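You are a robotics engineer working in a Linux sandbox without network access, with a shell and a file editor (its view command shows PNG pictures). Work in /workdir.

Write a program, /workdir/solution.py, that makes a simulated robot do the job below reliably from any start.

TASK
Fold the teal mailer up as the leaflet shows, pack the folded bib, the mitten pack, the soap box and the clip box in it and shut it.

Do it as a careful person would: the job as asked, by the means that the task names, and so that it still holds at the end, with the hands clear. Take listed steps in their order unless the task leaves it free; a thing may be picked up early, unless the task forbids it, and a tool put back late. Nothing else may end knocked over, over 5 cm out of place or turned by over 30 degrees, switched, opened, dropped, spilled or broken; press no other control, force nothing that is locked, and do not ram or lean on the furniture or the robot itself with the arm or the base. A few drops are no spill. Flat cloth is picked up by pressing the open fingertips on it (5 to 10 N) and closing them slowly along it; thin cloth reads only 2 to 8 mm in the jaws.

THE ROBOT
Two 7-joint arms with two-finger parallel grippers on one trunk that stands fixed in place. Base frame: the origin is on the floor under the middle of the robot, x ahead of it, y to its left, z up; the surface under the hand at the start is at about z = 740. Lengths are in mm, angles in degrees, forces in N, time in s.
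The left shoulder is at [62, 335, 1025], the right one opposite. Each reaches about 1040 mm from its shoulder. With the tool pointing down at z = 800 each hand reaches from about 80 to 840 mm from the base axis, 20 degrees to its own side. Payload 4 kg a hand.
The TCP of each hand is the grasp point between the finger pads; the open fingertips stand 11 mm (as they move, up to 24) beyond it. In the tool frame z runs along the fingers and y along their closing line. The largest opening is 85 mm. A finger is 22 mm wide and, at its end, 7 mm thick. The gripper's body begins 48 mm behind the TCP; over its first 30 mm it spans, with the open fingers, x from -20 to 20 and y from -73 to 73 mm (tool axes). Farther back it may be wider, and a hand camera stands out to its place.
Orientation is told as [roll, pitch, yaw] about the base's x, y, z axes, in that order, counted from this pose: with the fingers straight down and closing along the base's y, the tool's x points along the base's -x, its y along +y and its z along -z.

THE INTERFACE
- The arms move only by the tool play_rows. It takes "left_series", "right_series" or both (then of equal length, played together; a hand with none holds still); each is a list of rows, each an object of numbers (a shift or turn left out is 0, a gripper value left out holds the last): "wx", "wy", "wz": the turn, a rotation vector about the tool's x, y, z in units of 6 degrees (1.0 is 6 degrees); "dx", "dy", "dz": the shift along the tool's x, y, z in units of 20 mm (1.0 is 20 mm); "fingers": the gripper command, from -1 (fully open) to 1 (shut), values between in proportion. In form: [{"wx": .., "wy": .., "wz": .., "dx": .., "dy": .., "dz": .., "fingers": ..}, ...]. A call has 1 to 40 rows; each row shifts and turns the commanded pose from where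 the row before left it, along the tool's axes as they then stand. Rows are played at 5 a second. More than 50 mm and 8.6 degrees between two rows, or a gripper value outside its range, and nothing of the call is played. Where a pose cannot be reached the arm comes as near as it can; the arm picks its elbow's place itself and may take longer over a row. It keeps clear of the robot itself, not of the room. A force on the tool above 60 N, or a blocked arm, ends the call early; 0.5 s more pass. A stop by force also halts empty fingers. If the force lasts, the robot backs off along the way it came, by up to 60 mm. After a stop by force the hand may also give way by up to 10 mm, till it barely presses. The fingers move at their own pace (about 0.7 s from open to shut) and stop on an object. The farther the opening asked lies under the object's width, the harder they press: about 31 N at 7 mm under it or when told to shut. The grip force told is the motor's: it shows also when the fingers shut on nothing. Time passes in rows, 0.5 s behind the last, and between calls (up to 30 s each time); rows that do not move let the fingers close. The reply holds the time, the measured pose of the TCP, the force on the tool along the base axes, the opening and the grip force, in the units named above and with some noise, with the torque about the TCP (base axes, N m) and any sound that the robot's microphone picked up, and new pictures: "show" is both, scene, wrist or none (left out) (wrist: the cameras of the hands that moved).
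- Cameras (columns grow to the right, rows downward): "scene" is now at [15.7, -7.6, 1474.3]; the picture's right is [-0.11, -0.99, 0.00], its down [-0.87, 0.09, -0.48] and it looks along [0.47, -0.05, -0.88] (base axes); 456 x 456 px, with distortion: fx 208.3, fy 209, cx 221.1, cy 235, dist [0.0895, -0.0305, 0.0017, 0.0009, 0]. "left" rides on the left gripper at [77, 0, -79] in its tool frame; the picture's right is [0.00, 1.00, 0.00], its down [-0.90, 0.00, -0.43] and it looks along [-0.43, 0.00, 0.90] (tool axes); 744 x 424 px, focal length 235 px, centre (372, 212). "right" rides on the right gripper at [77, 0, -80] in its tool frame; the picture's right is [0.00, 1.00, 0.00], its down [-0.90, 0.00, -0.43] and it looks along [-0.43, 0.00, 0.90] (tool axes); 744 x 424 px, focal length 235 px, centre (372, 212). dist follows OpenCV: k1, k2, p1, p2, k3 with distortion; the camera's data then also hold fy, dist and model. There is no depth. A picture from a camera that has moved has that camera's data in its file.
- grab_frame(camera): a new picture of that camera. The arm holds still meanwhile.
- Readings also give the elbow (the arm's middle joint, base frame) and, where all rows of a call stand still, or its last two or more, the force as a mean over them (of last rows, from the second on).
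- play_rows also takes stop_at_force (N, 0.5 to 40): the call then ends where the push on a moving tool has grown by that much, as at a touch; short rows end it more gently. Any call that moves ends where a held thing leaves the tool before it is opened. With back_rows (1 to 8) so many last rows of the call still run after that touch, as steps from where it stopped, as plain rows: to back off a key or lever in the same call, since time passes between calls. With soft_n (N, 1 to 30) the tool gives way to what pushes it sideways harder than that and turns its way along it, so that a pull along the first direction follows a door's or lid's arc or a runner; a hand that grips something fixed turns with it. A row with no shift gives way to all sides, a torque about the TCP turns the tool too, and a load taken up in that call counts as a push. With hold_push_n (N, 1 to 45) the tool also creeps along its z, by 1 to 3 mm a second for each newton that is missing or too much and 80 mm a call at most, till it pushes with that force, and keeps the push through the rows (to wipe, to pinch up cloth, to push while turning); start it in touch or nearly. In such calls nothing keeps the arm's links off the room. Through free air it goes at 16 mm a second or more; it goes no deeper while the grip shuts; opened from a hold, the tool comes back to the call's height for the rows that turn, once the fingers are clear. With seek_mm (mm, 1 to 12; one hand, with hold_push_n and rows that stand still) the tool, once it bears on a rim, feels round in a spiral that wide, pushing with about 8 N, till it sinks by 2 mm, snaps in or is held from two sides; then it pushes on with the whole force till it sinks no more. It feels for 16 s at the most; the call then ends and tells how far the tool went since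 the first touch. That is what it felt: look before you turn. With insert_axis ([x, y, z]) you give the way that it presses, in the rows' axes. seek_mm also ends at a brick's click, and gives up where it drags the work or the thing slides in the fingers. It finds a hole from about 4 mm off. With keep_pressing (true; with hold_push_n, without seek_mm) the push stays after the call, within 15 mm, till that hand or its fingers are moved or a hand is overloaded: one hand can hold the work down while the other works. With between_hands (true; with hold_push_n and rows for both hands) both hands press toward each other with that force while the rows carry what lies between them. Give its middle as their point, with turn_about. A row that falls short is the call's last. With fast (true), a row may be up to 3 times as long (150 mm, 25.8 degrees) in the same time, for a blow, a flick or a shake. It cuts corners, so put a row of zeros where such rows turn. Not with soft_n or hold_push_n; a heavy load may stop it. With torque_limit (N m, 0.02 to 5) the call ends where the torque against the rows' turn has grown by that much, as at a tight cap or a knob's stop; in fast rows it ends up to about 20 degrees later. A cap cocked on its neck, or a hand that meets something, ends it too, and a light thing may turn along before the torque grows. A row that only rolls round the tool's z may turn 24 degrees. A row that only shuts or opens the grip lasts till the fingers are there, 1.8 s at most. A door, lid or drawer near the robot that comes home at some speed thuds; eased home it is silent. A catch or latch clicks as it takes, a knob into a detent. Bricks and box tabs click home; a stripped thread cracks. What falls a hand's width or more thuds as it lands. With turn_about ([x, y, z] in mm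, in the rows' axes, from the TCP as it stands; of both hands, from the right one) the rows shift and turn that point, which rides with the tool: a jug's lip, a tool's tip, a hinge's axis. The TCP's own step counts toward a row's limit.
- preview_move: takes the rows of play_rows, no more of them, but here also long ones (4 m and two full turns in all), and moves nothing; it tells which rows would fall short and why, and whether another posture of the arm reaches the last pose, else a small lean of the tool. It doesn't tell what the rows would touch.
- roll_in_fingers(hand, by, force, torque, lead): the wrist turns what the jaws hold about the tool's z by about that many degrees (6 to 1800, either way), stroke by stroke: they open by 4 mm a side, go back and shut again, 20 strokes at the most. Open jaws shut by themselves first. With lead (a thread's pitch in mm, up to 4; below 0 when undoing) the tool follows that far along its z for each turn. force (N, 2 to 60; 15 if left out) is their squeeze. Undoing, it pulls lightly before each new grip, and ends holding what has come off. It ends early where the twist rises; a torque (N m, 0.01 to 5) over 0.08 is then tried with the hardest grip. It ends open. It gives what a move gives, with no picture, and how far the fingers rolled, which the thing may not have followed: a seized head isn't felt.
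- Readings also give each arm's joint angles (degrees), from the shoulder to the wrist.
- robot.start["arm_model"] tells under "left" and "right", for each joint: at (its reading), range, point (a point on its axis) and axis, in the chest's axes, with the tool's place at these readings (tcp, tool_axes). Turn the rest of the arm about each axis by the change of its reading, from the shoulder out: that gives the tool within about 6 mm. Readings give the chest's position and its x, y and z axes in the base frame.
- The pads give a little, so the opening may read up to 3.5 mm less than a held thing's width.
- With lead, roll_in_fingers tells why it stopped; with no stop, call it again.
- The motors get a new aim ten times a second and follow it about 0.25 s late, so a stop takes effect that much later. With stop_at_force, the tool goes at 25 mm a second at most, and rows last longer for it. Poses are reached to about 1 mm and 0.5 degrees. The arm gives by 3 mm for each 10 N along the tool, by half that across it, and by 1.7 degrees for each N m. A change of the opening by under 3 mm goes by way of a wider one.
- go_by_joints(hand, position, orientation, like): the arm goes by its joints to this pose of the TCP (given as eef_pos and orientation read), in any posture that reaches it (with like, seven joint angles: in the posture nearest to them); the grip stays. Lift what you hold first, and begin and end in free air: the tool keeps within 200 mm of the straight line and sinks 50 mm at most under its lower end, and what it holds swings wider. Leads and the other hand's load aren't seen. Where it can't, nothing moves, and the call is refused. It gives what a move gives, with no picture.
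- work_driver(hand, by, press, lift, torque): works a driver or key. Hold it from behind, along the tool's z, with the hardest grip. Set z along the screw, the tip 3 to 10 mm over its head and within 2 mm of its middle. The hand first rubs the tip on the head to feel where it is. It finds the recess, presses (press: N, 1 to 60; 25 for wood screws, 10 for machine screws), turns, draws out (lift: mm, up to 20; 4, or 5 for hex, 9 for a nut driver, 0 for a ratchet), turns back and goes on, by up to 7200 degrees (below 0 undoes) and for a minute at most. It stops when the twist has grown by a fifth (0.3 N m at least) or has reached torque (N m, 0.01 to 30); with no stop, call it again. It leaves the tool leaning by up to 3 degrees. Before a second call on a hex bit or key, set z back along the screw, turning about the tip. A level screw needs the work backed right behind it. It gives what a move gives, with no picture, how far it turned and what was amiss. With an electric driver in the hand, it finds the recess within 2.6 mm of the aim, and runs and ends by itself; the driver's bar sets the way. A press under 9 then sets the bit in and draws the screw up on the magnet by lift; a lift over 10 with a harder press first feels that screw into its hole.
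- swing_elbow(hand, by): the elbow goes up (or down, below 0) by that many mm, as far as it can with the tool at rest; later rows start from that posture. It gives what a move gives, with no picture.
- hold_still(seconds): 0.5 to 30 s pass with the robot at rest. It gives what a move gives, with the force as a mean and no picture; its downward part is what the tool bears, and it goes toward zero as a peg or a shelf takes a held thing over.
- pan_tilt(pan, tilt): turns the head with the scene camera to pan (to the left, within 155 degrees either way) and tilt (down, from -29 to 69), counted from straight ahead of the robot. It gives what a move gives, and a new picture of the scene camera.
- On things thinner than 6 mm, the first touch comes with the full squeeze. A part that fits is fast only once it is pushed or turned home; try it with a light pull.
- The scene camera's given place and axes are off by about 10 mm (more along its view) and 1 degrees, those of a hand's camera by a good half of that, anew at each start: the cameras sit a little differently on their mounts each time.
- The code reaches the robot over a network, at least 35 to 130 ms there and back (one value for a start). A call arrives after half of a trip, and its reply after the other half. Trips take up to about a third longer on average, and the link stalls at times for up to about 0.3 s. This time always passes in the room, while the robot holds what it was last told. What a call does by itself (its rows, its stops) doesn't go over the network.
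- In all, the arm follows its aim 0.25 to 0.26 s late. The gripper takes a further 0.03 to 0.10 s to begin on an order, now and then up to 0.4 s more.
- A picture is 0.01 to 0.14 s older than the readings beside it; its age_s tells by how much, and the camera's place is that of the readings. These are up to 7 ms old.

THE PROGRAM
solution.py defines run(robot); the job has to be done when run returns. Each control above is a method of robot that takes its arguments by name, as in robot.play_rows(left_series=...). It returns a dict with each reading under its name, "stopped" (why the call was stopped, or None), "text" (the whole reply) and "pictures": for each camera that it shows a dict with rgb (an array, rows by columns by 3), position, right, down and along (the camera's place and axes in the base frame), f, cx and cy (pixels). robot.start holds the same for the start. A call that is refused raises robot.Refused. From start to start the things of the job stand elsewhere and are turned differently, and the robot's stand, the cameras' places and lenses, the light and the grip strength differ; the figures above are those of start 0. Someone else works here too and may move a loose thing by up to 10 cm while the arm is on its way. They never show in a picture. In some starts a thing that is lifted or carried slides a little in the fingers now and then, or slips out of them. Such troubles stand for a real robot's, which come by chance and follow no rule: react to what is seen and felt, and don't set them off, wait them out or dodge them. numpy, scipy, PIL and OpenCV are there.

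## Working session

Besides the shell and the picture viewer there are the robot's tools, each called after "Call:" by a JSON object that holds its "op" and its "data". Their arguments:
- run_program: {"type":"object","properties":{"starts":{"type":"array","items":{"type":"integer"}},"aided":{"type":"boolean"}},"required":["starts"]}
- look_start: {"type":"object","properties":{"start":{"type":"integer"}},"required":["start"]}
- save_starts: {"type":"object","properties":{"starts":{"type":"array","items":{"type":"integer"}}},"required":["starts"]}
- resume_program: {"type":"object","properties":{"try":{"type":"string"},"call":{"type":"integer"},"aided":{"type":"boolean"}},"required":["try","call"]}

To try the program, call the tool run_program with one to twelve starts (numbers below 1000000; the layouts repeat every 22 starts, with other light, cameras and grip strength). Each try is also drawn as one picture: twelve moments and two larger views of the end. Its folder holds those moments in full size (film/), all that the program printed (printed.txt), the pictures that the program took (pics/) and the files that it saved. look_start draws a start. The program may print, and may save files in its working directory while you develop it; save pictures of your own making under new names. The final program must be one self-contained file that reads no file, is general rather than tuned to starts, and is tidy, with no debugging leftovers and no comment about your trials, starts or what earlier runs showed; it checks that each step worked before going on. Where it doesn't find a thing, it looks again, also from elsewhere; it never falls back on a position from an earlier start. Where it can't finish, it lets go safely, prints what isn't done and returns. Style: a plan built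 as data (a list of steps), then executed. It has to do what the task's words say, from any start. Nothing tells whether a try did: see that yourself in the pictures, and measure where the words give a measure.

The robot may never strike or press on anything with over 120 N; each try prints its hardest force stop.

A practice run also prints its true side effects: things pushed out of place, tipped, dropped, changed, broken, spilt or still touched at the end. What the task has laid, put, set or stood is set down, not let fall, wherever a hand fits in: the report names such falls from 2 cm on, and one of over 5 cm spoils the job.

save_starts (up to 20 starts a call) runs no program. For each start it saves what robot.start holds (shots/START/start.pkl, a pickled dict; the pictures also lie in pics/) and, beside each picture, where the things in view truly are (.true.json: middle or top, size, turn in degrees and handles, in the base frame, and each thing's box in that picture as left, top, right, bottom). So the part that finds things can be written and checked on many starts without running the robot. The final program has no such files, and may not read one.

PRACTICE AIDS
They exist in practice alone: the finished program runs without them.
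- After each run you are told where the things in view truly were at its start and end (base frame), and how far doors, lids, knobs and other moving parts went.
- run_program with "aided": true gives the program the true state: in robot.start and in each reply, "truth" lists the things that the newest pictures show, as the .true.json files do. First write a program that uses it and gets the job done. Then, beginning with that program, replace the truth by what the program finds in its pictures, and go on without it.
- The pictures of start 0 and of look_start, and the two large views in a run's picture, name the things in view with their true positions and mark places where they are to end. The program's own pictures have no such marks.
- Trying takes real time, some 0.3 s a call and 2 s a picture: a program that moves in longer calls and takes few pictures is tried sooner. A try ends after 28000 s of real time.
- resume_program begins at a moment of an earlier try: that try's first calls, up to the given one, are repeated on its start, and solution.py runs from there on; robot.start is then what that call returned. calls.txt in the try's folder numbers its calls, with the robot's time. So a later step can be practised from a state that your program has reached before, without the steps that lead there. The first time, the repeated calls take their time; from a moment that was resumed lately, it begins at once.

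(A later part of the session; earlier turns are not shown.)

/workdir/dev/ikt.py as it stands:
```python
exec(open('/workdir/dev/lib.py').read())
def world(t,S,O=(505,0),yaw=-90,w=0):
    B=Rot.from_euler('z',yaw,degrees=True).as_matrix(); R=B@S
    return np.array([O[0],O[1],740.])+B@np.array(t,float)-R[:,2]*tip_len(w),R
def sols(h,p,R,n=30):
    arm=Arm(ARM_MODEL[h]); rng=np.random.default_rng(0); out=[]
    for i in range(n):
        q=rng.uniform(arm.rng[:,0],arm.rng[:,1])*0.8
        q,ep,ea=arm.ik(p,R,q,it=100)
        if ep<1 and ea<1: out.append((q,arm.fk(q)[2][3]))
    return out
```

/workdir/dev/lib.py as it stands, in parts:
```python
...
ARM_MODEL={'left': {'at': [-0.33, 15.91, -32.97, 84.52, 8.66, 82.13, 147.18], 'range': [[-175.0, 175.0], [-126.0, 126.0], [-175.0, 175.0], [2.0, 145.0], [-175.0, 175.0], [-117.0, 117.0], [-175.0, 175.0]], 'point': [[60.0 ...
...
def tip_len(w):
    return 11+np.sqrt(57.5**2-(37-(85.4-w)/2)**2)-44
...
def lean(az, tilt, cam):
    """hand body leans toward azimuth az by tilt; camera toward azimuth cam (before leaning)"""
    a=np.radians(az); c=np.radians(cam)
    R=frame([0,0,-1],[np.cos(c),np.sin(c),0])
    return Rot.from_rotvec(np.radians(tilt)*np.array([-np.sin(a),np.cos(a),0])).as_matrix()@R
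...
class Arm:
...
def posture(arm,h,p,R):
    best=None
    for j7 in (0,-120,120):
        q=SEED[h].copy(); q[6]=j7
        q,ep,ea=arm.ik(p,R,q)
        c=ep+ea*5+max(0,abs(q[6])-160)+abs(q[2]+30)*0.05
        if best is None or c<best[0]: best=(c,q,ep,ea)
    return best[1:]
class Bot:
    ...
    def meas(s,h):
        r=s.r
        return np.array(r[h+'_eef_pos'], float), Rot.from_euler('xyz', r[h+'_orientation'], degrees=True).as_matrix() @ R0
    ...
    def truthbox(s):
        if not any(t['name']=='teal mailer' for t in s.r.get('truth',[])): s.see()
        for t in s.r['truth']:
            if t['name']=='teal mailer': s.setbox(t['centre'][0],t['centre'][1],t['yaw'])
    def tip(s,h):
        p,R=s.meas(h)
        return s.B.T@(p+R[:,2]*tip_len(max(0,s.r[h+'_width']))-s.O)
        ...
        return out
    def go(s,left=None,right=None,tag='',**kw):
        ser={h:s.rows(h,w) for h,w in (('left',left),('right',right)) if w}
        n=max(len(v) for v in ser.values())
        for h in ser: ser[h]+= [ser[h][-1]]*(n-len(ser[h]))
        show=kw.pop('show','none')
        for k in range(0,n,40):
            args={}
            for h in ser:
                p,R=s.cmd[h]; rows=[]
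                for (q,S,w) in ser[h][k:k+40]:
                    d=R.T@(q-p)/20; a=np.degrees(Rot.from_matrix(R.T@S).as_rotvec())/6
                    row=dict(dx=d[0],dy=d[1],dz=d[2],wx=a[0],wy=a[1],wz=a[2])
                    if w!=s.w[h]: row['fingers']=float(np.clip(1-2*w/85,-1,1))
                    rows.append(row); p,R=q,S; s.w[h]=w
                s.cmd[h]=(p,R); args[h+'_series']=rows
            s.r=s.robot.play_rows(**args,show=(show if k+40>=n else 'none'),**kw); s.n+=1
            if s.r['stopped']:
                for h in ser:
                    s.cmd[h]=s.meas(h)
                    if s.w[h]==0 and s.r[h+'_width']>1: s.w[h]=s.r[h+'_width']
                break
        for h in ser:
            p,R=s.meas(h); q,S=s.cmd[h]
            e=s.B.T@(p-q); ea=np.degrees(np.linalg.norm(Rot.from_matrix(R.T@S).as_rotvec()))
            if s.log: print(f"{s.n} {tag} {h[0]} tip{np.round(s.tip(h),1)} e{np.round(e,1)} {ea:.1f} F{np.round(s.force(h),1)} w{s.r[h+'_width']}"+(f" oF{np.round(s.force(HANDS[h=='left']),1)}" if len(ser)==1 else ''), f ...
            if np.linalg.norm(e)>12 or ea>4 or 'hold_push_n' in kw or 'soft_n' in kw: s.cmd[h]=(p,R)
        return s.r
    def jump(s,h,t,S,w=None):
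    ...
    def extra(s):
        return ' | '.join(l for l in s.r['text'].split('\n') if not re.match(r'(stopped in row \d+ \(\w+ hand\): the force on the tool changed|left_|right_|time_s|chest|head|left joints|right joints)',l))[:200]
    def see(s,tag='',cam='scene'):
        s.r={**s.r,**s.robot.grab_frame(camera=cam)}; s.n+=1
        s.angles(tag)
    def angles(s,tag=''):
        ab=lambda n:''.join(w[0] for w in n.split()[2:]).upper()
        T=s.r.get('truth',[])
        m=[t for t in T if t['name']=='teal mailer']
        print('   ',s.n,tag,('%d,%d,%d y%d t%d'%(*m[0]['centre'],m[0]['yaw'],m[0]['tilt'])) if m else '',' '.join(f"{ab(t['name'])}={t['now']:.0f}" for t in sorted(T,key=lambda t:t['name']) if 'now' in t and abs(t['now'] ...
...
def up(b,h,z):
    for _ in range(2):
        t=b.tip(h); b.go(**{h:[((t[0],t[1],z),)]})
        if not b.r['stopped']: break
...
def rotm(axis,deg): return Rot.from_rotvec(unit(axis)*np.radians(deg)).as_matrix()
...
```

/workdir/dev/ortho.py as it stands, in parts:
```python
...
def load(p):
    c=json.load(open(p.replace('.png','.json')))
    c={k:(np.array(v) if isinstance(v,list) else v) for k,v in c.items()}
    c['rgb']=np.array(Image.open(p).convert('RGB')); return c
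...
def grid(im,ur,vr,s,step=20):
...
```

```bash
cd /workdir; cat > dev/vis0.py <<'EOF'
import numpy as np, cv2, json, glob
from PIL import Image
from scipy.spatial.transform import Rotation as Rot
from scipy.optimize import least_squares
from scipy.ndimage import map_coordinates, gaussian_filter
import sys; sys.path.insert(0,'/workdir/dev')
from ortho import load, grid
def cam(c,k):
    R=np.column_stack([c['right'],c['down'],c['along']]); R=Rot.from_matrix(R).as_matrix()
    return c['position']+R@k[:3], R@Rot.from_rotvec(np.radians(k[3:6])).as_matrix(), c['f']*(1+k[6]/100)
def proj(c,k,P):
    p,R,f=cam(c,k); d=(P-p)@R
    return np.stack([f*d[...,0]/d[...,2]+c['cx']-.5,f*d[...,1]/d[...,2]+c['cy']-.5],-1)
def W(pose,P):
    a=np.radians(pose[2]); B=np.array([[np.cos(a),-np.sin(a),0],[np.sin(a),np.cos(a),0],[0,0,1]])
    return P@B.T+[pose[0],pose[1],740]
def orth(c,k,pose,ur,vr,s,z=2.7,img=None):
    us=np.arange(ur[0],ur[1],1/s); vs=np.arange(vr[1],vr[0],-1/s)
    P=np.stack(np.broadcast_arrays(us[None,:],vs[:,None],z),-1)
    x=proj(c,k,W(pose,P)).astype('f4')
    return cv2.remap(c['rgb'] if img is None else img,x[...,0],x[...,1],cv2.INTER_CUBIC)
def teal(rgb):
    r=rgb.astype('f4'); return gaussian_filter((r[...,1]+r[...,2])/2-r[...,0],0.6)
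EOF
cat > dev/t1.py <<'EOF'
exec(open('/workdir/dev/vis0.py').read())
fs=sorted(glob.glob('runs/023_start20/pics/0*_right.png'))[1:]
C=[load(f) for f in fs]
for c in C: c['T']=teal(c['rgb']); c['dark']=cv2.dilate((c['rgb'].max(2)<55).astype('u1'),np.ones((9,9)))
# straight edges, right half, counter-clockwise: (p0,p1), each with a free offset
E=[((20,-122.5),(95,-122.5)),((155,-95),(155,-68)),((170,-59),(226,-59)),((232,-55),(232,-48)),((232,-15),(232,15)),((226,59),(170,59)),((155,68),(155,95)),((146,175),(146,205)),((87,248),(87,272)),((60,295),(0,295))]
pts=[];nr=[];idx=[]
for i,(a,b) in enumerate(E):
    a=np.array(a,float);b=np.array(b,float);L=np.linalg.norm(b-a);n=np.array([b[1]-a[1],a[0]-b[0]])/L
    for t in np.linspace(0,1,int(L/3)+2):
        for m in (1,-1): pts.append(np.r_[(a+(b-a)*t)*[m,1],2.7]); nr.append(np.r_[n*[m,1],0]); idx.append(i)
pts=np.array(pts);nr=np.array(nr);idx=np.array(idx)
x=np.r_[562,-1,-89,np.zeros(7),np.zeros(len(E))]
def model(x): return W(x[:3],pts+nr*x[10:][idx,None])
for R in (12,6,3,3):
    obs=[]
    for c in C:
        P=model(x); q=proj(c,x[3:10],P); q2=proj(c,x[3:10],P+W([0,0,x[2]],np.cross([0,0,1],nr))-[0,0,740]); t=q2-q; t/=np.linalg.norm(t,axis=1)[:,None]
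        n=np.c_[t[:,1],-t[:,0]]; n*=np.sign(((proj(c,x[3:10],P+W([0,0,x[2]],nr)-[0,0,740])-q)*n).sum(1))[:,None]
        s=np.arange(-R-2,R+2.01,.25); S=q[:,None]+n[:,None]*s[None,:,None]
        v=map_coordinates(c['T'],[S[...,1],S[...,0]],order=1,cval=np.nan); d=map_coordinates(c['dark'],[S[...,1],S[...,0]],order=0).max(1)
        g=v[:,:-8]-v[:,8:]; ok=np.isfinite(g).all(1)&(d==0); g=np.nan_to_num(g); j=g.argmax(1); ok&=g.max(1)>30
        w=np.clip(g-0.6*g.max(1)[:,None],0,None)*(abs(np.arange(g.shape[1])-j[:,None])<8); off=(w*s[4:-4]).sum(1)/(w.sum(1)+1e-9)
        obs.append((ok,q+n*off[:,None],n))
    def res(x):
        P=model(x); return np.concatenate([((proj(c,x[3:10],P[ok])-o[ok])*n[ok]).sum(1) for c,(ok,o,n) in zip(C,obs)]+[x[3:6]/20,x[6:10]/2,[(x[10]-x[19]*0)*0.0,(x[12]-x[15])*10]])
    r=least_squares(res,x,loss='soft_l1',f_scale=.3); x=r.x
    print(R,len(r.fun),np.round(np.median(abs(r.fun)),3),np.round(x,2))
print([ (int(ok.sum()),round(float(np.mean(((proj(c,x[3:10],model(x)[ok])-o[ok])*n[ok]).sum(1))),2)) for c,(ok,o,n) in zip(C,obs)])
np.save('dev/x.npy',x)
a=grid(orth(C[6],x[3:10],x[:3],(60,245),(-135,70),4.5),(60,245),(-135,70),4.5,10)
b=grid(orth(C[7],x[3:10],x[:3],(20,170),(95,300),4.5),(20,170),(95,300),4.5,10)
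Image.fromarray(np.hstack([a,b])).save('pics/a.png')
EOF
python3 dev/t1.py
```

```text
12 1645 0.175 [ 5.6197e+02 -6.3000e-01 -8.8620e+01 -3.9400e+00 -2.5000e+00  2.2600e+00
  5.0000e-02  6.2000e-01 -2.0000e-02 -3.6000e-01  5.9000e-01  8.5000e-01
 -2.8300e+00  1.7900e+00  1.8100e+00 -2.8300e+00  1.0800e+00 -3.0000e-01
  1.9000e-01  2.9500e+00]
6 1876 0.169 [ 5.6194e+02 -6.4000e-01 -8.8620e+01 -3.9800e+00 -2.4600e+00  2.3000e+00
  6.0000e-02  6.2000e-01 -2.0000e-02 -3.6000e-01  5.6000e-01  8.2000e-01
 -2.9100e+00  1.7500e+00  1.7800e+00 -2.9100e+00  1.0500e+00 -3.3000e-01
  1.9000e-01  2.9300e+00]
3 1924 0.169 [ 5.6194e+02 -6.5000e-01 -8.8620e+01 -3.9800e+00 -2.4500e+00  2.2800e+00
  6.0000e-02  6.2000e-01 -3.0000e-02 -3.6000e-01  5.6000e-01  8.2000e-01
 -2.9000e+00  1.7500e+00  1.7800e+00 -2.9000e+00  1.0500e+00 -3.3000e-01
  2.0000e-01  2.9400e+00]
3 1924 0.17 [ 5.6193e+02 -6.5000e-01 -8.8620e+01 -3.9800e+00 -2.4500e+00  2.2800e+00
  6.0000e-02  6.2000e-01 -3.0000e-02 -3.6000e-01  5.6000e-01  8.2000e-01
 -2.9000e+00  1.7500e+00  1.7800e+00 -2.9000e+00  1.0500e+00 -3.3000e-01
  2.0000e-01  2.9400e+00]
[(273, 0.12), (223, -0.01), (239, 0.08), (256, 0.0), (262, -0.12), (185, 0.08), (116, -0.03), (42, -0.11), (86, 0.02), (100, -0.13), (133, 0.14)]
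```

View /workdir/pics/a.png

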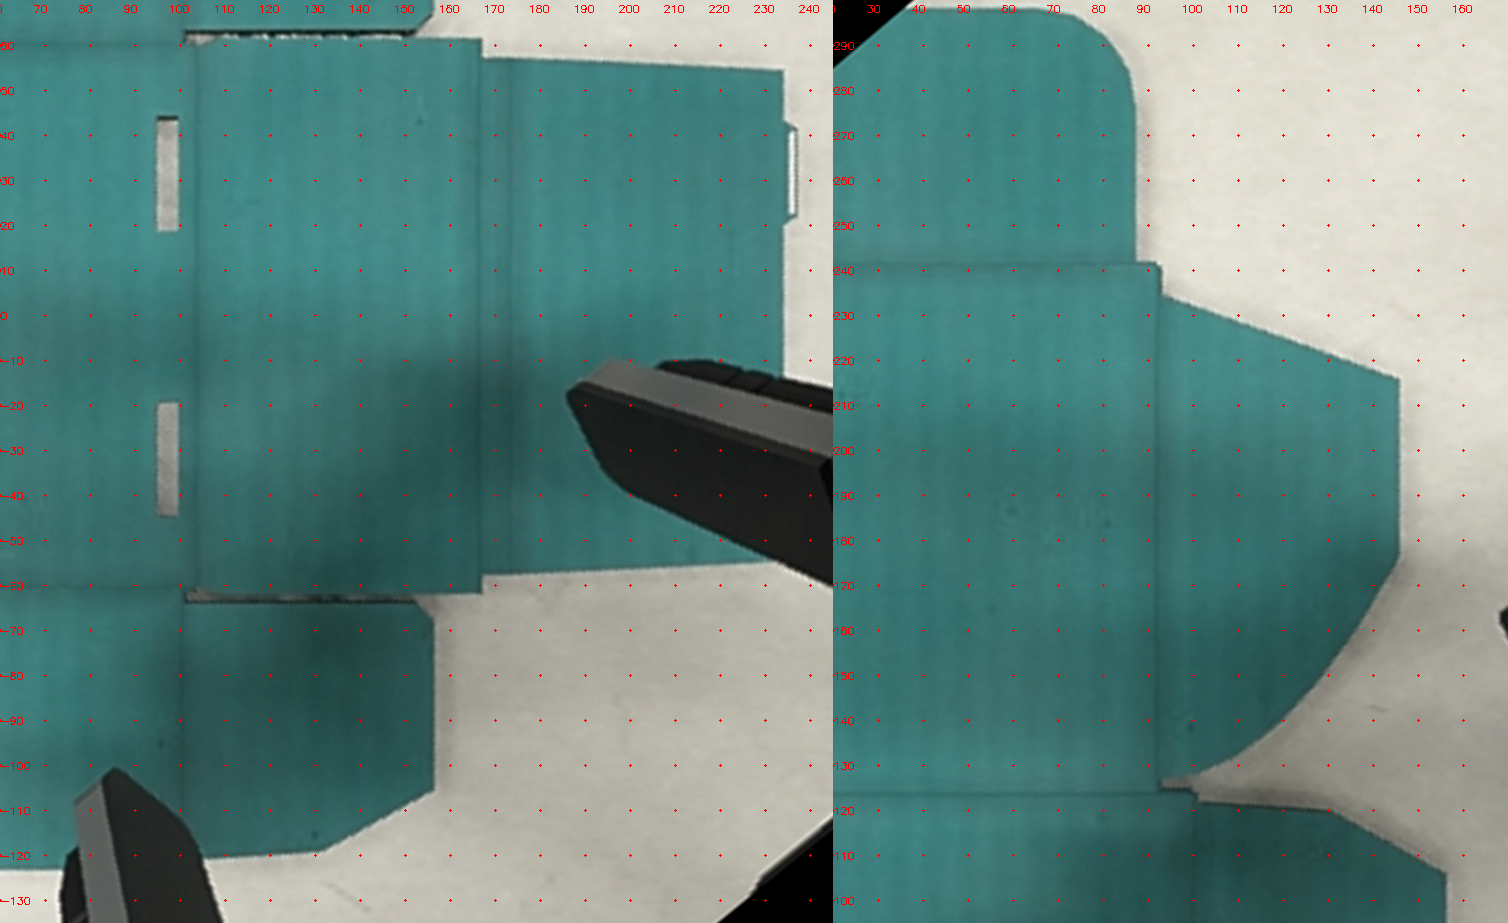

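```bash
cd /workdir
cat > dev/model.py <<'EOF'
# ---- the mailer, in its own frame: u to the right, v to the back, origin in the middle of the base
CARD=2.7
def both(half): return half+[(-u,v) for u,v in half[::-1]]
PANELS={  # name: parent, point on the crease, crease axis, outline when flat
 'base':(None,(0,0),(1,0),both([(103.5,-60.5),(103.5,60.5)])),
 'front':('base',(0,-60.5),(-1,0),both([(11,-123),(100.7,-123),(100.7,-60.5)])),
 'back':('base',(0,60.5),(1,0),both([(100.7,60.5),(100.7,124)])),
 'lid':('back',(0,124),(1,0),both([(92.4,124),(92.4,241.3)])),
 'tuck':('lid',(0,241.3),(1,0),both([(87.3,241.3),(87.3,276),(85.6,284.4),(80.9,291.6),(73.7,296.3),(65.3,298)])),
}
for side,s in (('right',1),('left',-1)):
    for name,parent,u,outline in (
      ('front ear','front',100.7,[(100.7,-121),(131.5,-119),(156.1,-105.5),(156.1,-67.5),(152.5,-63.5),(100.7,-63.5)]),
      ('back ear','back',100.7,[(100.7,63.5),(152.5,63.5),(156.1,67.5),(156.1,106.3),(131.5,119.7),(100.7,122)]),
      ('outer','base',103.5,[(103.5,-61.7),(166.7,-61.7),(166.7,61.7),(103.5,61.7)]),
      ('top',side+' outer',166.7,[(166.7,-57.3),(173.7,-57.3),(173.7,57.3),(166.7,57.3)]),
      ('inner',side+' top',173.7,[(173.7,-57),(233.8,-54.3),(233.8,54.3),(173.7,57)]),
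      ('wing','lid',92.4,[(92.4,127),(100,127.5),(110,132),(120,139),(130,149.5),(138,161),(145.8,177),(145.8,215.5),(92.4,234)])):
        PANELS[side+' '+name]=(parent,(s*u,0),(0,-s),[(s*a,b) for a,b in outline[::s]])
def placed(angles):
    """rotation and shift of each panel for these crease angles"""
    out={}
    for name,(parent,point,axis,_) in PANELS.items():
        R,t=out.get(parent,(np.eye(3),np.zeros(3)))
        Q=Rot.from_rotvec(np.radians(angles.get(name,0))*np.r_[axis,0]).as_matrix(); H=np.r_[point,CARD/2]
        out[name]=(R@Q,t+R@(H-Q@H))
    return out
EOF
cat > dev/geo.py <<'EOF'
import cv2
from PIL import Image
exec(open('/workdir/dev/ikt.py').read()); exec(open('/workdir/dev/model.py').read())
def prism(poly,hx,step=2.5):
    poly=np.array(poly,float); pts=[]
    for a,b in zip(poly,np.roll(poly,-1,0)):
        for t in np.linspace(0,1,int(np.linalg.norm(b-a)/step)+2): pts.append(a+(b-a)*t)
    pts=np.array(pts); return np.concatenate([np.c_[np.full(len(pts),x),pts] for x in np.linspace(-hx,hx,5)])
_G={}
def gripper(w):
    """points, measured from the middle between the fingertips, tool axes"""
    w=round(w)
    if w in _G: return _G[w]
    g=w/2; L=tip_len(w); k=(85-w)/85; parts={}
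    dy=69-7*k; dz=-(98-10*k)
    f=[prism([(g,0),(g+7,0),(g+8,-37),(g,-37)],11),prism([(g+7,-8),(g+31.5,-48),(g+31.5,-56),(g+2,-50),(g+7,-37)],13.5),
       prism([(g+31.5,-50),(dy+2,dz+5),(dy,dz-6),(37,-L-88)],13.5),prism([(g+2,-42),(g+13,-42),(19,-L-78),(7,-L-78)],19.5)]
    parts['tip']=np.concatenate([f[0],f[0]*[1,-1,1]]); F=np.concatenate(f[1:]); parts['link']=np.concatenate([F,F*[1,-1,1]])
    a=np.radians(np.arange(0,360,8)); parts['body']=np.concatenate([np.c_[r*np.cos(a),r*np.sin(a),np.full(len(a),-L-z)] for z,r in [(z,38.5) for z in range(78,150,5)]+[(z,47) for z in range(150,330,10)]])
    parts['cam']=prism([(-22,-70-L),(22,-70-L),(22,-115-L),(-22,-115-L)],22)+[77,0,0]
    _G[w]=parts; return parts
def cloud(t,R,w): return {k:np.array(t,float)+v@R.T for k,v in gripper(w).items()}
def pdist(P,name,T):
    R,t=T[name]; Q=(P-t)@R; poly=np.array(PANELS[name][3],float); a=poly; b=np.roll(poly,-1,0); d=b-a
    rel=Q[:,None,:2]-a; s=np.clip((rel*d).sum(2)/(d*d).sum(1),0,1); e=np.linalg.norm(rel-s[...,None]*d,axis=2).min(1)
    cr=d[:,0]*rel[...,1]-d[:,1]*rel[...,0]; inside=(cr>=-1e-6).all(1)|(cr<=1e-6).all(1)
    return (np.hypot(np.where(inside,0,e),Q[:,2]-1.35)-1.35).min()
def clear(t,R,w,ang,lim=8,other=None):
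    C=cloud(t,R,w); T=placed(ang); out=[]
    for k,P in C.items():
        if P[:,2].min()<lim: out.append(f'{k}/table {P[:,2].min():.0f}')
        for n in PANELS:
            d=pdist(P,n,T)
            if d<lim: out.append(f'{k}/{n} {d:.0f}')
    if other is not None:
        from scipy.spatial import cKDTree
        d=cKDTree(np.concatenate(list(cloud(*other).values()))).query(np.concatenate(list(C.values())))[0].min()
        if d<40: out.append(f'HAND {d:.0f}')
    return ', '.join(out)
def reach(h,t,R,w,O=(510,0)):
    p,S=world(t,R,O=O,w=w); q,ep,ea=posture(Arm(ARM_MODEL[h]),h,p,S); sh=np.array([62,335*(1 if h=='left' else -1),1025])
    return f'd{np.linalg.norm(p-309*S[:,2]-sh):.0f} j6 {q[5]:.0f} j7 {q[6]:.0f}'+(f' MISS {ep:.0f} {ea:.0f}' if ep>1 or ea>1 else '')
def draw(frames,file='/workdir/pics/a.png',s=1.0):
    rows=[]
    for hands,ang in frames:
        T=placed(ang); ims=[]
        for ax,org in (((0,2),(260,270)),((1,2),(200,270)),((0,1),(260,200))):
            im=np.full((int(340*s),int(520*s),3),255,'u1'); px=lambda P:np.c_[org[0]+P[:,ax[0]],org[1]-P[:,ax[1]]]*s
            for (t,R,w),col in zip(hands,((90,90,90),(200,120,120))):
                for P in cloud(t,R,w).values():
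                    q=px(P).astype(int); ok=(q>=0).all(1)&(q[:,0]<im.shape[1])&(q[:,1]<im.shape[0]); im[q[ok,1],q[ok,0]]=col
            for n in PANELS:
                P=np.c_[PANELS[n][3],np.full(len(PANELS[n][3]),1.35)]@T[n][0].T+T[n][1]; cv2.polylines(im,[px(P).astype('i4')],True,(0,140,140),1)
            ims.append(im)
        rows.append(np.hstack(ims))
    Image.fromarray(np.vstack(rows)).save(file)
EOF
cat > dev/paths.py <<'EOF'
def support(R,n,w=0):
    """the fingertip corner that leads along n, from the middle between the tips"""
    return max((sx*11*R[:,0]+sy*(w/2+7)*R[:,1] for sx in(-1,1) for sy in(-1,1)),key=lambda c:c@n)
def lead(R,n,w=0): return support(R,n,w)@n
def on_panel(name,angles,point,R):
    """where the shut fingertip stands when it bears on the outer face of a panel at this point of the flat blank"""
    Q,t=placed(angles)[name]; n=Q[:,2]
    return Q@np.r_[point,0]+t-n*lead(R,n)
def mix(a,xs,ys): return float(np.interp(a,xs,ys))
def mirror(wps,s):
    if s>0: return wps
    M=np.diag([-1.,1,1])
    return [(None if w[0] is None else M@np.array(w[0],float),*[(None if x is None else M@x@np.diag([1.,-1,1])) for x in w[1:2]],*w[2:]) for w in wps]
def back_ear(a,bw=85):
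    R=lean(mix(a,[0,70,155],[0,-10,-45]),mix(a,[0,70,155],[52,45,25]),90)
    return on_panel('right back ear',{'back':bw,'right back ear':a},(141,60.5+24),R),R
def front_ear(a):
    R=lean(0,0,0)
    return on_panel('right front ear',{'front':90,'right front ear':a},(140,-60.5-28),R),R
def lid_push(a):
    R=lean(0,40,90); Q,t=placed({'back':a})['tuck']
    if a<90:
        E=Q@[45,298,0]+t; return E+[-12,13.5,-22],R
    return on_panel('tuck',{'back':a},(40,276),R),R
EOF
python3 - <<'EOF'
exec(open('/workdir/dev/geo.py').read()); exec(open('/workdir/dev/paths.py').read())
hold=((-55,-60.5,40),lean(0,0,180),3)
print('back ear')
for a in (-15,0,30,60,90,120,155):
    t,R=back_ear(a)
    for bw in (78,95): print(a,bw,np.round(t),clear(t,R,0,{'front':90,'back':bw,'right back ear':max(a,0)},other=hold),reach('right',t,R,0) if bw==78 else '')
print('front ear')
for a in (-15,0,30,60,90,120,155):
    t,R=front_ear(a); print(a,np.round(t),clear(t,R,0,{'front':90,'back':80,'right back ear':85,'right front ear':max(a,0)},other=hold),reach('right',t,R,0))
print('lid')
hold=((-205,0,3),lean(0,0,180),85)
for a in (40,45,60,75,89,90,120,150):
    t,R=lid_push(a); print(a,np.round(t),clear(t,R,0,{'front':58,'back':a},other=hold),reach('right',t,R,0),'|',clear(*hold,{'front':58,'back':a},lim=15))
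EOF
```

```text
back ear
-15 78 [136.  85.  23.] tip/right back ear 3, link/right back ear -1 d540 j6 53 j7 44
-15 95 [136.  85.  23.]  
0 78 [141.  75.  24.] tip/right back ear -1, link/right back ear -1 d531 j6 52 j7 45
0 95 [141.  75.  24.] tip/right back ear 4, link/right back ear 2 
30 78 [142.  54.  26.] tip/right back ear -1, link/right back ear -1 d489 j6 44 j7 51
30 95 [142.  54.  26.] tip/right back ear 4, link/right back ear 5 
60 78 [131.  34.  28.] tip/right back ear -1, link/right back ear 1 d448 j6 33 j7 56
60 95 [131.  34.  28.] tip/right back ear 3, link/right back ear 6 
90 78 [108.  22.  29.] tip/right back ear -0, link/right back ear 5, cam/right wing 8 d404 j6 12 j7 60
90 95 [108.  22.  29.] tip/right back ear -0, link/right back ear 5, cam/right wing 8 
120 78 [90. 22. 29.] tip/right back ear 2, link/right back ear 6, cam/right wing -1 d388 j6 -3 j7 -73
120 95 [90. 22. 29.] tip/right back ear -1, link/right back ear 0, cam/right wing -1 
155 78 [70. 34. 28.] tip/right back ear 3, link/right back ear 6, cam/lid -1, cam/tuck 7, cam/right wing -1 d419 j6 10 j7 -83
155 95 [70. 34. 28.] tip/right back ear -1, link/right back ear -1, body/right wing 7, cam/lid -1, cam/tuck 6, cam/right wing -1 
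front ear
-15 [136. -81.  29.] link/right front ear -1 d424 j6 36 j7 -140
0 [140. -69.  29.] tip/right front ear -1, link/right front ear -1 d433 j6 37 j7 -139
30 [141. -52.  29.] tip/right front ear -1, link/right front ear -1 d448 j6 39 j7 -137
60 [133. -34.  29.] tip/right front ear -0, link/right front ear -1 d468 j6 41 j7 -136
90 [113. -21.  29.] tip/right front ear -0, link/right front ear -0 d487 j6 43 j7 -137
120 [ 94. -19.  29.] tip/right front ear -0, link/right front ear -1 d498 j6 45 j7 -138
155 [ 70. -33.  29.] tip/right front ear -1, link/front 3, link/right front ear -1, HAND 34 d499 j6 45 j7 -141
lid
40 [ 33. 257. 131.] tip/tuck 2, link/tuck -0 d717 j6 78 j7 -9 | tip/table 3, tip/left inner 0, link/table 11, link/left inner 8
45 [ 33. 243. 146.] tip/tuck 2, link/tuck -0 d706 j6 75 j7 -9 | tip/table 3, tip/left inner 0, link/table 11, link/left inner 8
60 [ 33. 194. 184.] tip/tuck 2, link/tuck -0 d666 j6 67 j7 -9 | tip/table 3, tip/left inner 0, link/table 11, link/left inner 8
75 [ 33. 137. 208.] tip/tuck 2, link/tuck 0 d618 j6 60 j7 -9 | tip/table 3, tip/left inner 0, link/table 11, link/left inner 8
89 [ 33.  79. 217.] tip/tuck 3, link/tuck 0 d567 j6 53 j7 -8 | tip/table 3, tip/left inner 0, link/table 11, link/left inner 8
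90 [ 40.  73. 217.] tip/tuck -0, link/tuck -0 d559 j6 53 j7 -7 | tip/table 3, tip/left inner 0, link/table 11, link/left inner 8
120 [ 40. -36. 195.] tip/tuck -0, link/tuck 1 d451 j6 49 j7 20 | tip/table 3, tip/left inner 0, link/table 11, link/left inner 8
150 [  40. -121.  118.] tip/tuck 0, link/tuck 4 d349 j6 30 j7 41 | tip/table 3, tip/left inner 0, link/table 11, link/left inner 8
```

```bash
cd /workdir; python3 - <<'EOF'
exec(open('/workdir/dev/geo.py').read()); exec(open('/workdir/dev/paths.py').read())
hold=((-55,-60.5,40),lean(0,0,180),3)
for c0,c1 in ((-90,-90),(-100,-110)):
  def back_ear(a,bw=85):
    R=lean(mix(a,[0,70,155],[10,0,-50]),mix(a,[0,70,155],[52,42,15]),mix(a,[0,155],[c0,c1]))
    return on_panel('right back ear',{'back':bw,'right back ear':a},(141,60.5+24),R),R
  for a in (-15,0,30,60,90,120,155):
    t,R=back_ear(a)
    for bw in (78,95): print(a,bw,np.round(t),clear(t,R,0,{'front':90,'back':bw,'right back ear':max(a,0)},other=hold),reach('right',t,R,0) if bw==78 else '')
EOF
```

```text
-15 78 [136.  86.  23.] tip/right back ear 7, link/right back ear 4 d585 j6 60 j7 -156
-15 95 [136.  86.  23.]  
0 78 [141.  75.  24.] tip/right back ear -0, link/right back ear -0 d575 j6 59 j7 -154
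0 95 [141.  75.  24.] tip/right back ear 3, link/right back ear 2 
30 78 [142.  54.  26.] tip/right back ear -1, link/right back ear -1 d530 j6 49 j7 -152
30 95 [142.  54.  26.] tip/right back ear 5, link/right back ear 6 
60 78 [131.  33.  28.] tip/right back ear -1, link/right back ear 2 d488 j6 38 j7 -152
60 95 [131.  33.  28.] tip/right back ear 3, link/right back ear 7, link/right wing -1 
90 78 [108.  22.  29.] tip/right back ear -0, link/right back ear 5 d433 j6 18 j7 -157
90 95 [108.  22.  29.] tip/right back ear -0, link/right back ear 4 
120 78 [91. 22. 29.] tip/right back ear 2, link/right back ear 5 d417 j6 10 j7 136
120 95 [91. 22. 29.] tip/right back ear -1, link/right back ear -1 
155 78 [70. 33. 28.] tip/right back ear 3, link/right back ear 4 d470 j6 26 j7 123
155 95 [70. 33. 28.] tip/right back ear -1, link/right back ear -0, body/lid -1, body/tuck -1, body/right wing -1 
-15 78 [136.  86.  23.] tip/right back ear 8, link/right back ear 5 d586 j6 66 j7 146
-15 95 [136.  86.  23.]  
0 78 [141.  76.  24.] tip/right back ear -1, link/right back ear 1 d576 j6 66 j7 145
0 95 [141.  76.  24.] tip/right back ear 4, link/right back ear 3 
30 78 [142.  53.  26.] tip/right back ear -1, link/right back ear -1 d530 j6 50 j7 -161
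30 95 [142.  53.  26.] tip/right back ear 5, link/right back ear 7 
60 78 [131.  34.  28.] tip/right back ear -1, link/right back ear 1 d488 j6 39 j7 -162
60 95 [131.  34.  28.] tip/right back ear 3, link/right back ear 6, link/right wing -1 
90 78 [110.  22.  29.] tip/right back ear -0, link/right back ear 4 d432 j6 17 j7 148
90 95 [110.  22.  29.] tip/right back ear -0, link/right back ear 4, link/right wing 7 
120 78 [89. 23. 29.] tip/right back ear 2, link/right back ear 5 d419 j6 10 j7 125
120 95 [89. 23. 29.] tip/right back ear -1, link/right back ear -1 
155 78 [70. 34. 28.] tip/right back ear 3, link/right back ear 5 d470 j6 25 j7 108
155 95 [70. 34. 28.] tip/right back ear -1, link/back 7, link/lid -1, link/right back ear -1, body/lid -1, body/tuck -1, body/right wing -1 
```

```bash
cd /workdir; python3 - <<'EOF'
exec(open('/workdir/dev/geo.py').read()); exec(open('/workdir/dev/paths.py').read())
hold=((-55,-60.5,40),lean(0,0,180),3)
for c0,c1 in ((195,250),):
  def back_ear(a,bw=85):
    R=lean(mix(a,[0,70,155],[10,0,-50]),mix(a,[0,70,155],[58,50,22]),mix(a,[0,70,155],[c0,c0+15,c1]))
    return on_panel('right back ear',{'back':bw,'right back ear':a},(141,60.5+26),R),R
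  for a in (-15,0,30,45,60,75,90,120,155):
    t,R=back_ear(a)
    for bw in (78,95): print(a,bw,np.round(t),clear(t,R,0,{'front':90,'back':bw,'right back ear':max(a,0)},other=hold),reach('right',t,R,0) if bw==78 else '')
EOF
```

```text
-15 78 [137.  82.  26.] tip/right back ear 5, link/right back ear -1 d591 j6 60 j7 125
-15 95 [137.  82.  26.]  
0 78 [141.  74.  26.] tip/right back ear -1, link/right back ear -1 d583 j6 59 j7 126
0 95 [141.  74.  26.] tip/right back ear 6, link/right back ear 2 
30 78 [142.  54.  28.] tip/right back ear -1, link/right back ear -1 d538 j6 48 j7 132
30 95 [142.  54.  28.] tip/right back ear 5 
45 78 [138.  43.  29.] tip/right back ear -1, link/right back ear -0 d515 j6 42 j7 135
45 95 [138.  43.  29.] tip/right back ear 4, link/right back ear 8 
60 78 [130.  33.  30.] tip/right back ear -1, link/right back ear 1 d493 j6 36 j7 137
60 95 [130.  33.  30.] tip/right back ear 3, link/right back ear 7 
75 78 [121.  27.  30.] tip/right back ear -1, link/right back ear 3 d464 j6 27 j7 138
75 95 [121.  27.  30.] tip/right back ear 2, link/right back ear 6, link/right wing 6 
90 78 [112.  23.  31.] tip/right back ear -0, link/right back ear 4 d424 j6 14 j7 136
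90 95 [112.  23.  31.] tip/right back ear -0, link/right back ear 4, link/right wing -1 
120 78 [87. 24. 31.] tip/right back ear 2, link/right back ear 7 d392 j6 -1 j7 58
120 95 [87. 24. 31.] tip/right back ear -1, link/lid 2, link/right back ear 1, link/right wing 2 
155 78 [70. 34. 30.] tip/right back ear 3, link/right back ear 6 d432 j6 25 j7 72
155 95 [70. 34. 30.] tip/right back ear -1, link/lid 6, link/right back ear -1, body/lid 6, body/right wing 6 
```

```bash
cd /workdir; python3 - <<'EOF'
s=open('dev/paths.py').read()
s=s.replace("R=lean(mix(a,[0,70,155],[0,-10,-45]),mix(a,[0,70,155],[52,45,25]),90)","R=lean(mix(a,[0,70,155],[10,0,-50]),mix(a,[0,70,155],[58,50,22]),mix(a,[0,70,155],[195,210,250]))").replace("(141,60.5+24)","(141,60.5+26)")
s+='''
def steps(a0,a1,step): return np.linspace(a0,a1,int(np.ceil(abs(a1-a0)/step))+1)
def clamp(a,u=65,d=16,w=50):
    """open jaws, leaning toward the robot, the lower finger under the front edge, which is raised by a about the back crease"""
    R=lean(-90,30,0); Q,t=placed({})['front']
    E=np.array([u,60.5,1.35])+rotm((-1,0,0),a)@[0,-183.5,0]
    return E+R[:,2]*d+np.array([0,np.cos(np.radians(30)),0.5])*(w/2-1),R,w,12
def wall_grip(u,base,wall,r=39,lift=(0,0,0)):
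    """the tool on the front wall, with the base raised about the back crease and the wall at this angle from the table"""
    H=np.array([u,60.5,1.35])+rotm((-1,0,0),base)@[0,-121,0]
    return H+rotm((-1,0,0),wall)@[0,-r,0]+lift,lean(-90,90-wall,0)
'''
open('dev/paths.py','w').write(s)
s=open('dev/lib.py').read()
s=s.replace("""            if s.r['stopped']:
                for h in ser:""","""            if s.r['stopped'] and 'left the tool' in s.r['text'] and again:
                for h in ser: s.cmd[h]=s.meas(h)
                return s.go(left=left,right=right,tag=tag,again=False,show=show,**kw)
            if s.r['stopped']:
                for h in ser:""").replace("def go(s,left=None,right=None,tag='',**kw):","def go(s,left=None,right=None,tag='',again=True,**kw):")
s=s.replace("""            if np.linalg.norm(e)>12 or""","""            elif s.r['stopped'] and 'stop_at_force' not in kw: print(s.n,'STOP',h,s.extra())
            if np.linalg.norm(e)>12 or""")
s=s.replace("ab=lambda n:''.join(w[0] for w in n.split()[2:]).upper()","ab=lambda n:''.join(w[0] for w in n.split()[2:]).upper().replace('WT','T')")
open('dev/lib.py','w').write(s)
EOF
cat > dev/mk.sh <<'EOF'
#!/bin/bash
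cd /workdir; cat dev/lib.py dev/model.py dev/paths.py - > solution.py
EOF
dev/mk.sh <<'EOF'
def run(robot):
    b=Bot(robot); b.truthbox(); b.log=False
    b.jump('left',(0,40,60),lean(0,0,90),85)
    hold(b,'left',0,40,12)
    for i in range(2):
        b.see(); b.truthbox()
        d=b.B.T@np.array([510-b.O[0],0-b.O[1],0])
        b.go(left=[(b.tip('left')+d,None,None,4)],hold_push_n=12)
    up(b,'left',40); b.see('dragged'); b.truthbox()
    b.go(left=[((-50,106,40),)]); hold(b,'left',-50,106,15); b.see('pinned'); b.truthbox()
    b.log=True
    b.jump('right',clamp(0)[0]+[0,-15,60],clamp(0)[1],50)
    b.go(right=[(clamp(0)[0]+[0,-8,0],),clamp(0)])
    b.go(right=[clamp(a) for a in steps(0,58,4)]); b.see('ramped')
    b.go(right=[clamp(59,d=22,w=25),(*wall_grip(65,60,60),4),(None,None,0),(None,),(None,)],show='wrist'); b.see('grip')
    b.go(right=[wall_grip(65,a,a) for a in steps(60,92,6)]); b.see('up')
    b.go(right=[wall_grip(65,a,90) for a in steps(90,42,6)]); b.see('half')
    up(b,'left',120); b.go(left=[((-250,60,200),)])
    b.go(right=[wall_grip(65,a,90) for a in steps(42,0,6)]); b.see('down')
    b.go(right=[wall_grip(65,0,a) for a in steps(90,115,6)]); b.see('over')
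    b.go(right=[wall_grip(65,0,a) for a in steps(115,62,6)]); b.see('back')
    b.jump('left',(-203,0,60),lean(0,0,180),85); hold(b,'left',-203,0,12)
    b.go(right=[(None,None,40),(None,)]); b.see('free')
    b.go(right=[(wall_grip(65,0,62,r=110)[0],)])
    b.jump('right',(200,200,230),lid_push(40)[1],0)
    b.see(); b.truthbox()
    b.go(right=[(lid_push(35)[0]+[0,0,90],),lid_push(35)]); b.see('behind')
    a0=35
    for a in (90,145):
        b.go(right=[lid_push(x) for x in steps(a0,a,5)]); b.see(f'lid {a}'); a0=a
    b.go(right=[lid_push(x) for x in steps(a0,62,5)]); b.see('free')
    b.go(right=[(lid_push(62)[0]+[150,0,60],)],show='wrist')
EOF
```

```text
(no output)
```

Call:
{"op": "run_program", "data": {"starts": [20], "aided": true}}

```text
start 20: the program ran to its end; ended at 92 s after 55 calls; force stops 0; side effects: gift mailer left inner is still touched; picture: runs/024_start20/film.png
truly, at the start (base frame, mm): teal mailer middle [562.0, -1.0, 741.0], turned -89.0 degrees; folded bib middle [711.0, 230.0, 748.0], turned -142.0 degrees; teal mailer inside top [566.0, -1.0, 743.0], turned -89.0 degrees; mitten pack middle [543.0, 352.0, 748.0], turned -77.0 degrees; soap box middle [512.0, -411.0, 749.0], turned 149.0 degrees; clip box middle [699.0, -221.0, 748.0], turned 49.0 degrees; teal mailer right inner wall middle [567.0, -205.0, 741.0], turned to 0.0 degrees (shut 90.0, open 0.0); teal mailer right wall top middle [566.0, -171.0, 741.0], turned to 0.0 degrees (shut 90.0, open 0.0); teal mailer right front ear middle [474.0, -130.0, 741.0], turned to -0.0 degrees (shut 90.0, open 0.0); teal mailer right outer wall middle [565.0, -136.0, 741.0], turned to -0.0 degrees (shut 90.0, open 0.0); teal mailer left front ear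 middle [468.0, 124.0, 741.0], turned to -0.0 degrees (shut 90.0, open 0.0); teal mailer left wall top middle [557.0, 169.0, 741.0], turned to 0.0 degrees (shut 90.0, open 0.0); teal mailer left outer wall middle [558.0, 134.0, 741.0], turned to -0.0 degrees (shut 90.0, open 0.0); teal mailer left inner wall middle [556.0, 203.0, 741.0], turned to 0.0 degrees (shut 90.0, open 0.0); teal mailer right back ear middle [656.0, -125.0, 741.0], turned to 0.0 degrees (shut 90.0, open 0.0); teal mailer front wall middle [470.0, -3.0, 741.0], turned to 0.0 degrees (shut 90.0, open 0.0)
truly, at the end (base frame, mm): teal mailer middle [578.0, -2.0, 742.0], turned -77.0 degrees; folded bib middle [711.0, 230.0, 748.0], turned -142.0 degrees; teal mailer inside top [582.0, -1.0, 743.0], turned -77.0 degrees; mitten pack middle [543.0, 352.0, 748.0], turned -77.0 degrees; soap box middle [512.0, -411.0, 749.0], turned 149.0 degrees; clip box middle [700.0, -221.0, 748.0], turned 49.0 degrees; teal mailer left inner wall middle [533.0, 197.0, 741.0], turned to 0.1 degrees (shut 90.0, open 0.0); teal mailer left wall top middle [540.0, 164.0, 741.0], turned to -0.1 degrees (shut 90.0, open 0.0); teal mailer left outer wall middle [548.0, 130.0, 741.0], turned to 0.2 degrees (shut 90.0, open 0.0); teal mailer left front ear middle [467.0, 103.0, 759.0], turned to 0.0 degrees (shut 90.0, open 0.0); teal mailer left back ear middle [635.0, 142.0, 754.0], turned to 0.1 degrees (shut 90.0, open 0.0); teal mailer lid middle [745.0, 37.0, 794.0], turned to -0.5 degrees (shut 90.0, open 0.0); teal mailer right lid wing middle [772.0, -75.0, 794.0], turned to 0.3 degrees (shut 90.0, open 0.0); teal mailer tuck flap middle [822.0, 55.0, 830.0], turned to -0.0 degrees (shut 90.0, open 0.0);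 teal mailer left lid wing middle [720.0, 149.0, 794.0], turned to 0.2 degrees (shut 90.0, open 0.0); teal mailer front wall middle [495.0, -21.0, 760.0], turned to 36.0 degrees (shut 90.0, open 0.0)
truly, parts that move: teal mailer right inner wall turns from 90 (shut) to 0 (open) degrees: 0 at the start, 0 to 2.4 on the way, 2.4 at the end; teal mailer right wall top turns from 90 (shut) to 0 (open) degrees: 0 at the start, 0 to 2.8 on the way, 2.7 at the end; teal mailer right front ear turns from 90 (shut) to 0 (open) degrees: -0 at the start, -0 to -0 on the way, 0 at the end; teal mailer right outer wall turns from 90 (shut) to 0 (open) degrees: -0 at the start, -0 to 4.8 on the way, 4.7 at the end; teal mailer left front ear turns from 90 (shut) to 0 (open) degrees: -0 at the start, -0 to -0 on the way, 0 at the end; teal mailer left wall top turns from 90 (shut) to 0 (open) degrees: 0 at the start, -2.1 to 1.1 on the way, -0.1 at the end; teal mailer left outer wall turns from 90 (shut) to 0 (open) degrees: -0 at the start, -6.4 to 0.3 on the way, 0.2 at the end; teal mailer left inner wall turns from 90 (shut) to 0 (open) degrees: 0 at the start, 0 to 5 on the way, 0.1 at the end
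: joint 7 at its end (1 is at the shoulder); short by 23.0 mm and 4.0 degrees)
    34 over 540,-4,762 y-89 t20 BW=28 FW=61
35  r tip[ 67.4 -35.   82.3] e[ 2.3 52.  49.2] 20.4 F[-0.3  0.3  2.5] w3.3 oF[ 0.8 -0.2 -0.1]  right hand out of reach, approached as far as the arm can: row 1 (row 1: joint 7 at its end (1 is at the shoulder); short by 8.0 mm and 6.0 degrees)
    36 back 540,-5,762 y-89 t19 BW=28 FW=62
37 jump left [-202.8   -0.3   60. ] [   0.   40.  -24.  101.   23.   43. -128.] 0.0 [   2.   40.  -22.  101.   21.   43. -126.] 
38  l tip[-203.8    2.    15.5] e[-0.8  1.9  1. ] 0.4 F[-1.6  0.5  4.2] w86.2 oF[-0.7  0.1 -0.8]  
39  l tip[-203.3    6.1   12. ] e[0. 0. 0.] 0.0 F[-0.6  0.4  4.9] w86.2 oF[0.9 0.1 0.6]  
40  l tip[-203.3    7.6    7.1] e[-0.1  1.4 -4.6] 0.5 F[-1.2  0.6  9.7] w85.4 oF[-1.9  0.2 -2.5]  
41  r tip[ 67.7 -35.5  81. ] e[ 0.2 -0.4 -1.4] 0.5 F[-0.  -0.1 -0.4] w40.2 oF[-0.5 -3.3 13.6]  
    42 free 578,-2,742 y-77 t0 FW=36 RIW=2 ROW=5 RT=3
43  r tip[  65.5 -112.1   97. ] e[ 0.4 -0.  -1.5] 0.5 F[ 0.8 -0.   0. ] w40.2 oF[-1.8 -3.4 12.9]  
45 jump right [200.3 200.1 230.3] [-16.  61. -35.  36. -10.  87.  -1.] 0.0 [-15.  61. -34.  35. -11.  88.  -0.] 
    46  578,-2,742 y-77 t0 BW=25 FW=36 RIW=2
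47  r tip[149.7 156.2 219.9] e[ 116.4 -116.2  105.5] 11.1 F[-0.6  0.2 -0.2] w0.0 oF[-0.2 -1.1 12.8]  right hand out of reach, approached as far as the arm can: row 4 (row 4: joint 4 at its end (1 is at the shoulder); short by 20.0 mm and 0.0 degrees)
    48 behind 578,-2,742 y-77 t0 BW=25 FW=36
49  r tip[147.2 157.9 217.3] e[106.8  81.9   0.5] 11.1 F[0.4 0.2 0.6] w0.0 oF[-0.8 -0.7 12.7]  right hand out of reach, approached as far as the arm can: row 1 (row 1: joint 4 at its end (1 is at the shoulder); short by 24.0 mm and 2.0 degrees)
    50 lid 90 578,-2,742 y-77 t0 FW=36
51  r tip[  37.9 -109.3  133.7] e[-2.1  0.2 -0.5] 0.0 F[-0.  -0.2 -0.5] w0.0 oF[-1.8 -0.7 12.7]  
    52 lid 145 578,-2,742 y-77 t0 FW=36 ROW=5 RT=3
53  r tip[ 31.2 134.2 208.2] e[ -1.8 -52.6  19.8] 0.2 F[-0.4  0.1 -0.4] w0.0 oF[-1.3 -1.  12.5]  right hand out of reach, approached as far as the arm can: row 16 (row 16: joint 4 at its end (1 is at the shoulder); short by 17.0 mm and 0.0 degrees)
    54 free 578,-2,742 y-77 t0 BW=25
55  r tip[ 40.5 135.7 211.3] e[-142.4  -51.2  -37.3] 0.7 F[-0.2 -0.1 -0.1] w0.0 oF[-1.4 -1.9 13.2]  right hand out of reach, approached as far as the arm can: row 1 (row 1: joint 4 at its end (1 is at the shoulder); short by 19.0 mm and 0.0 degrees)
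```

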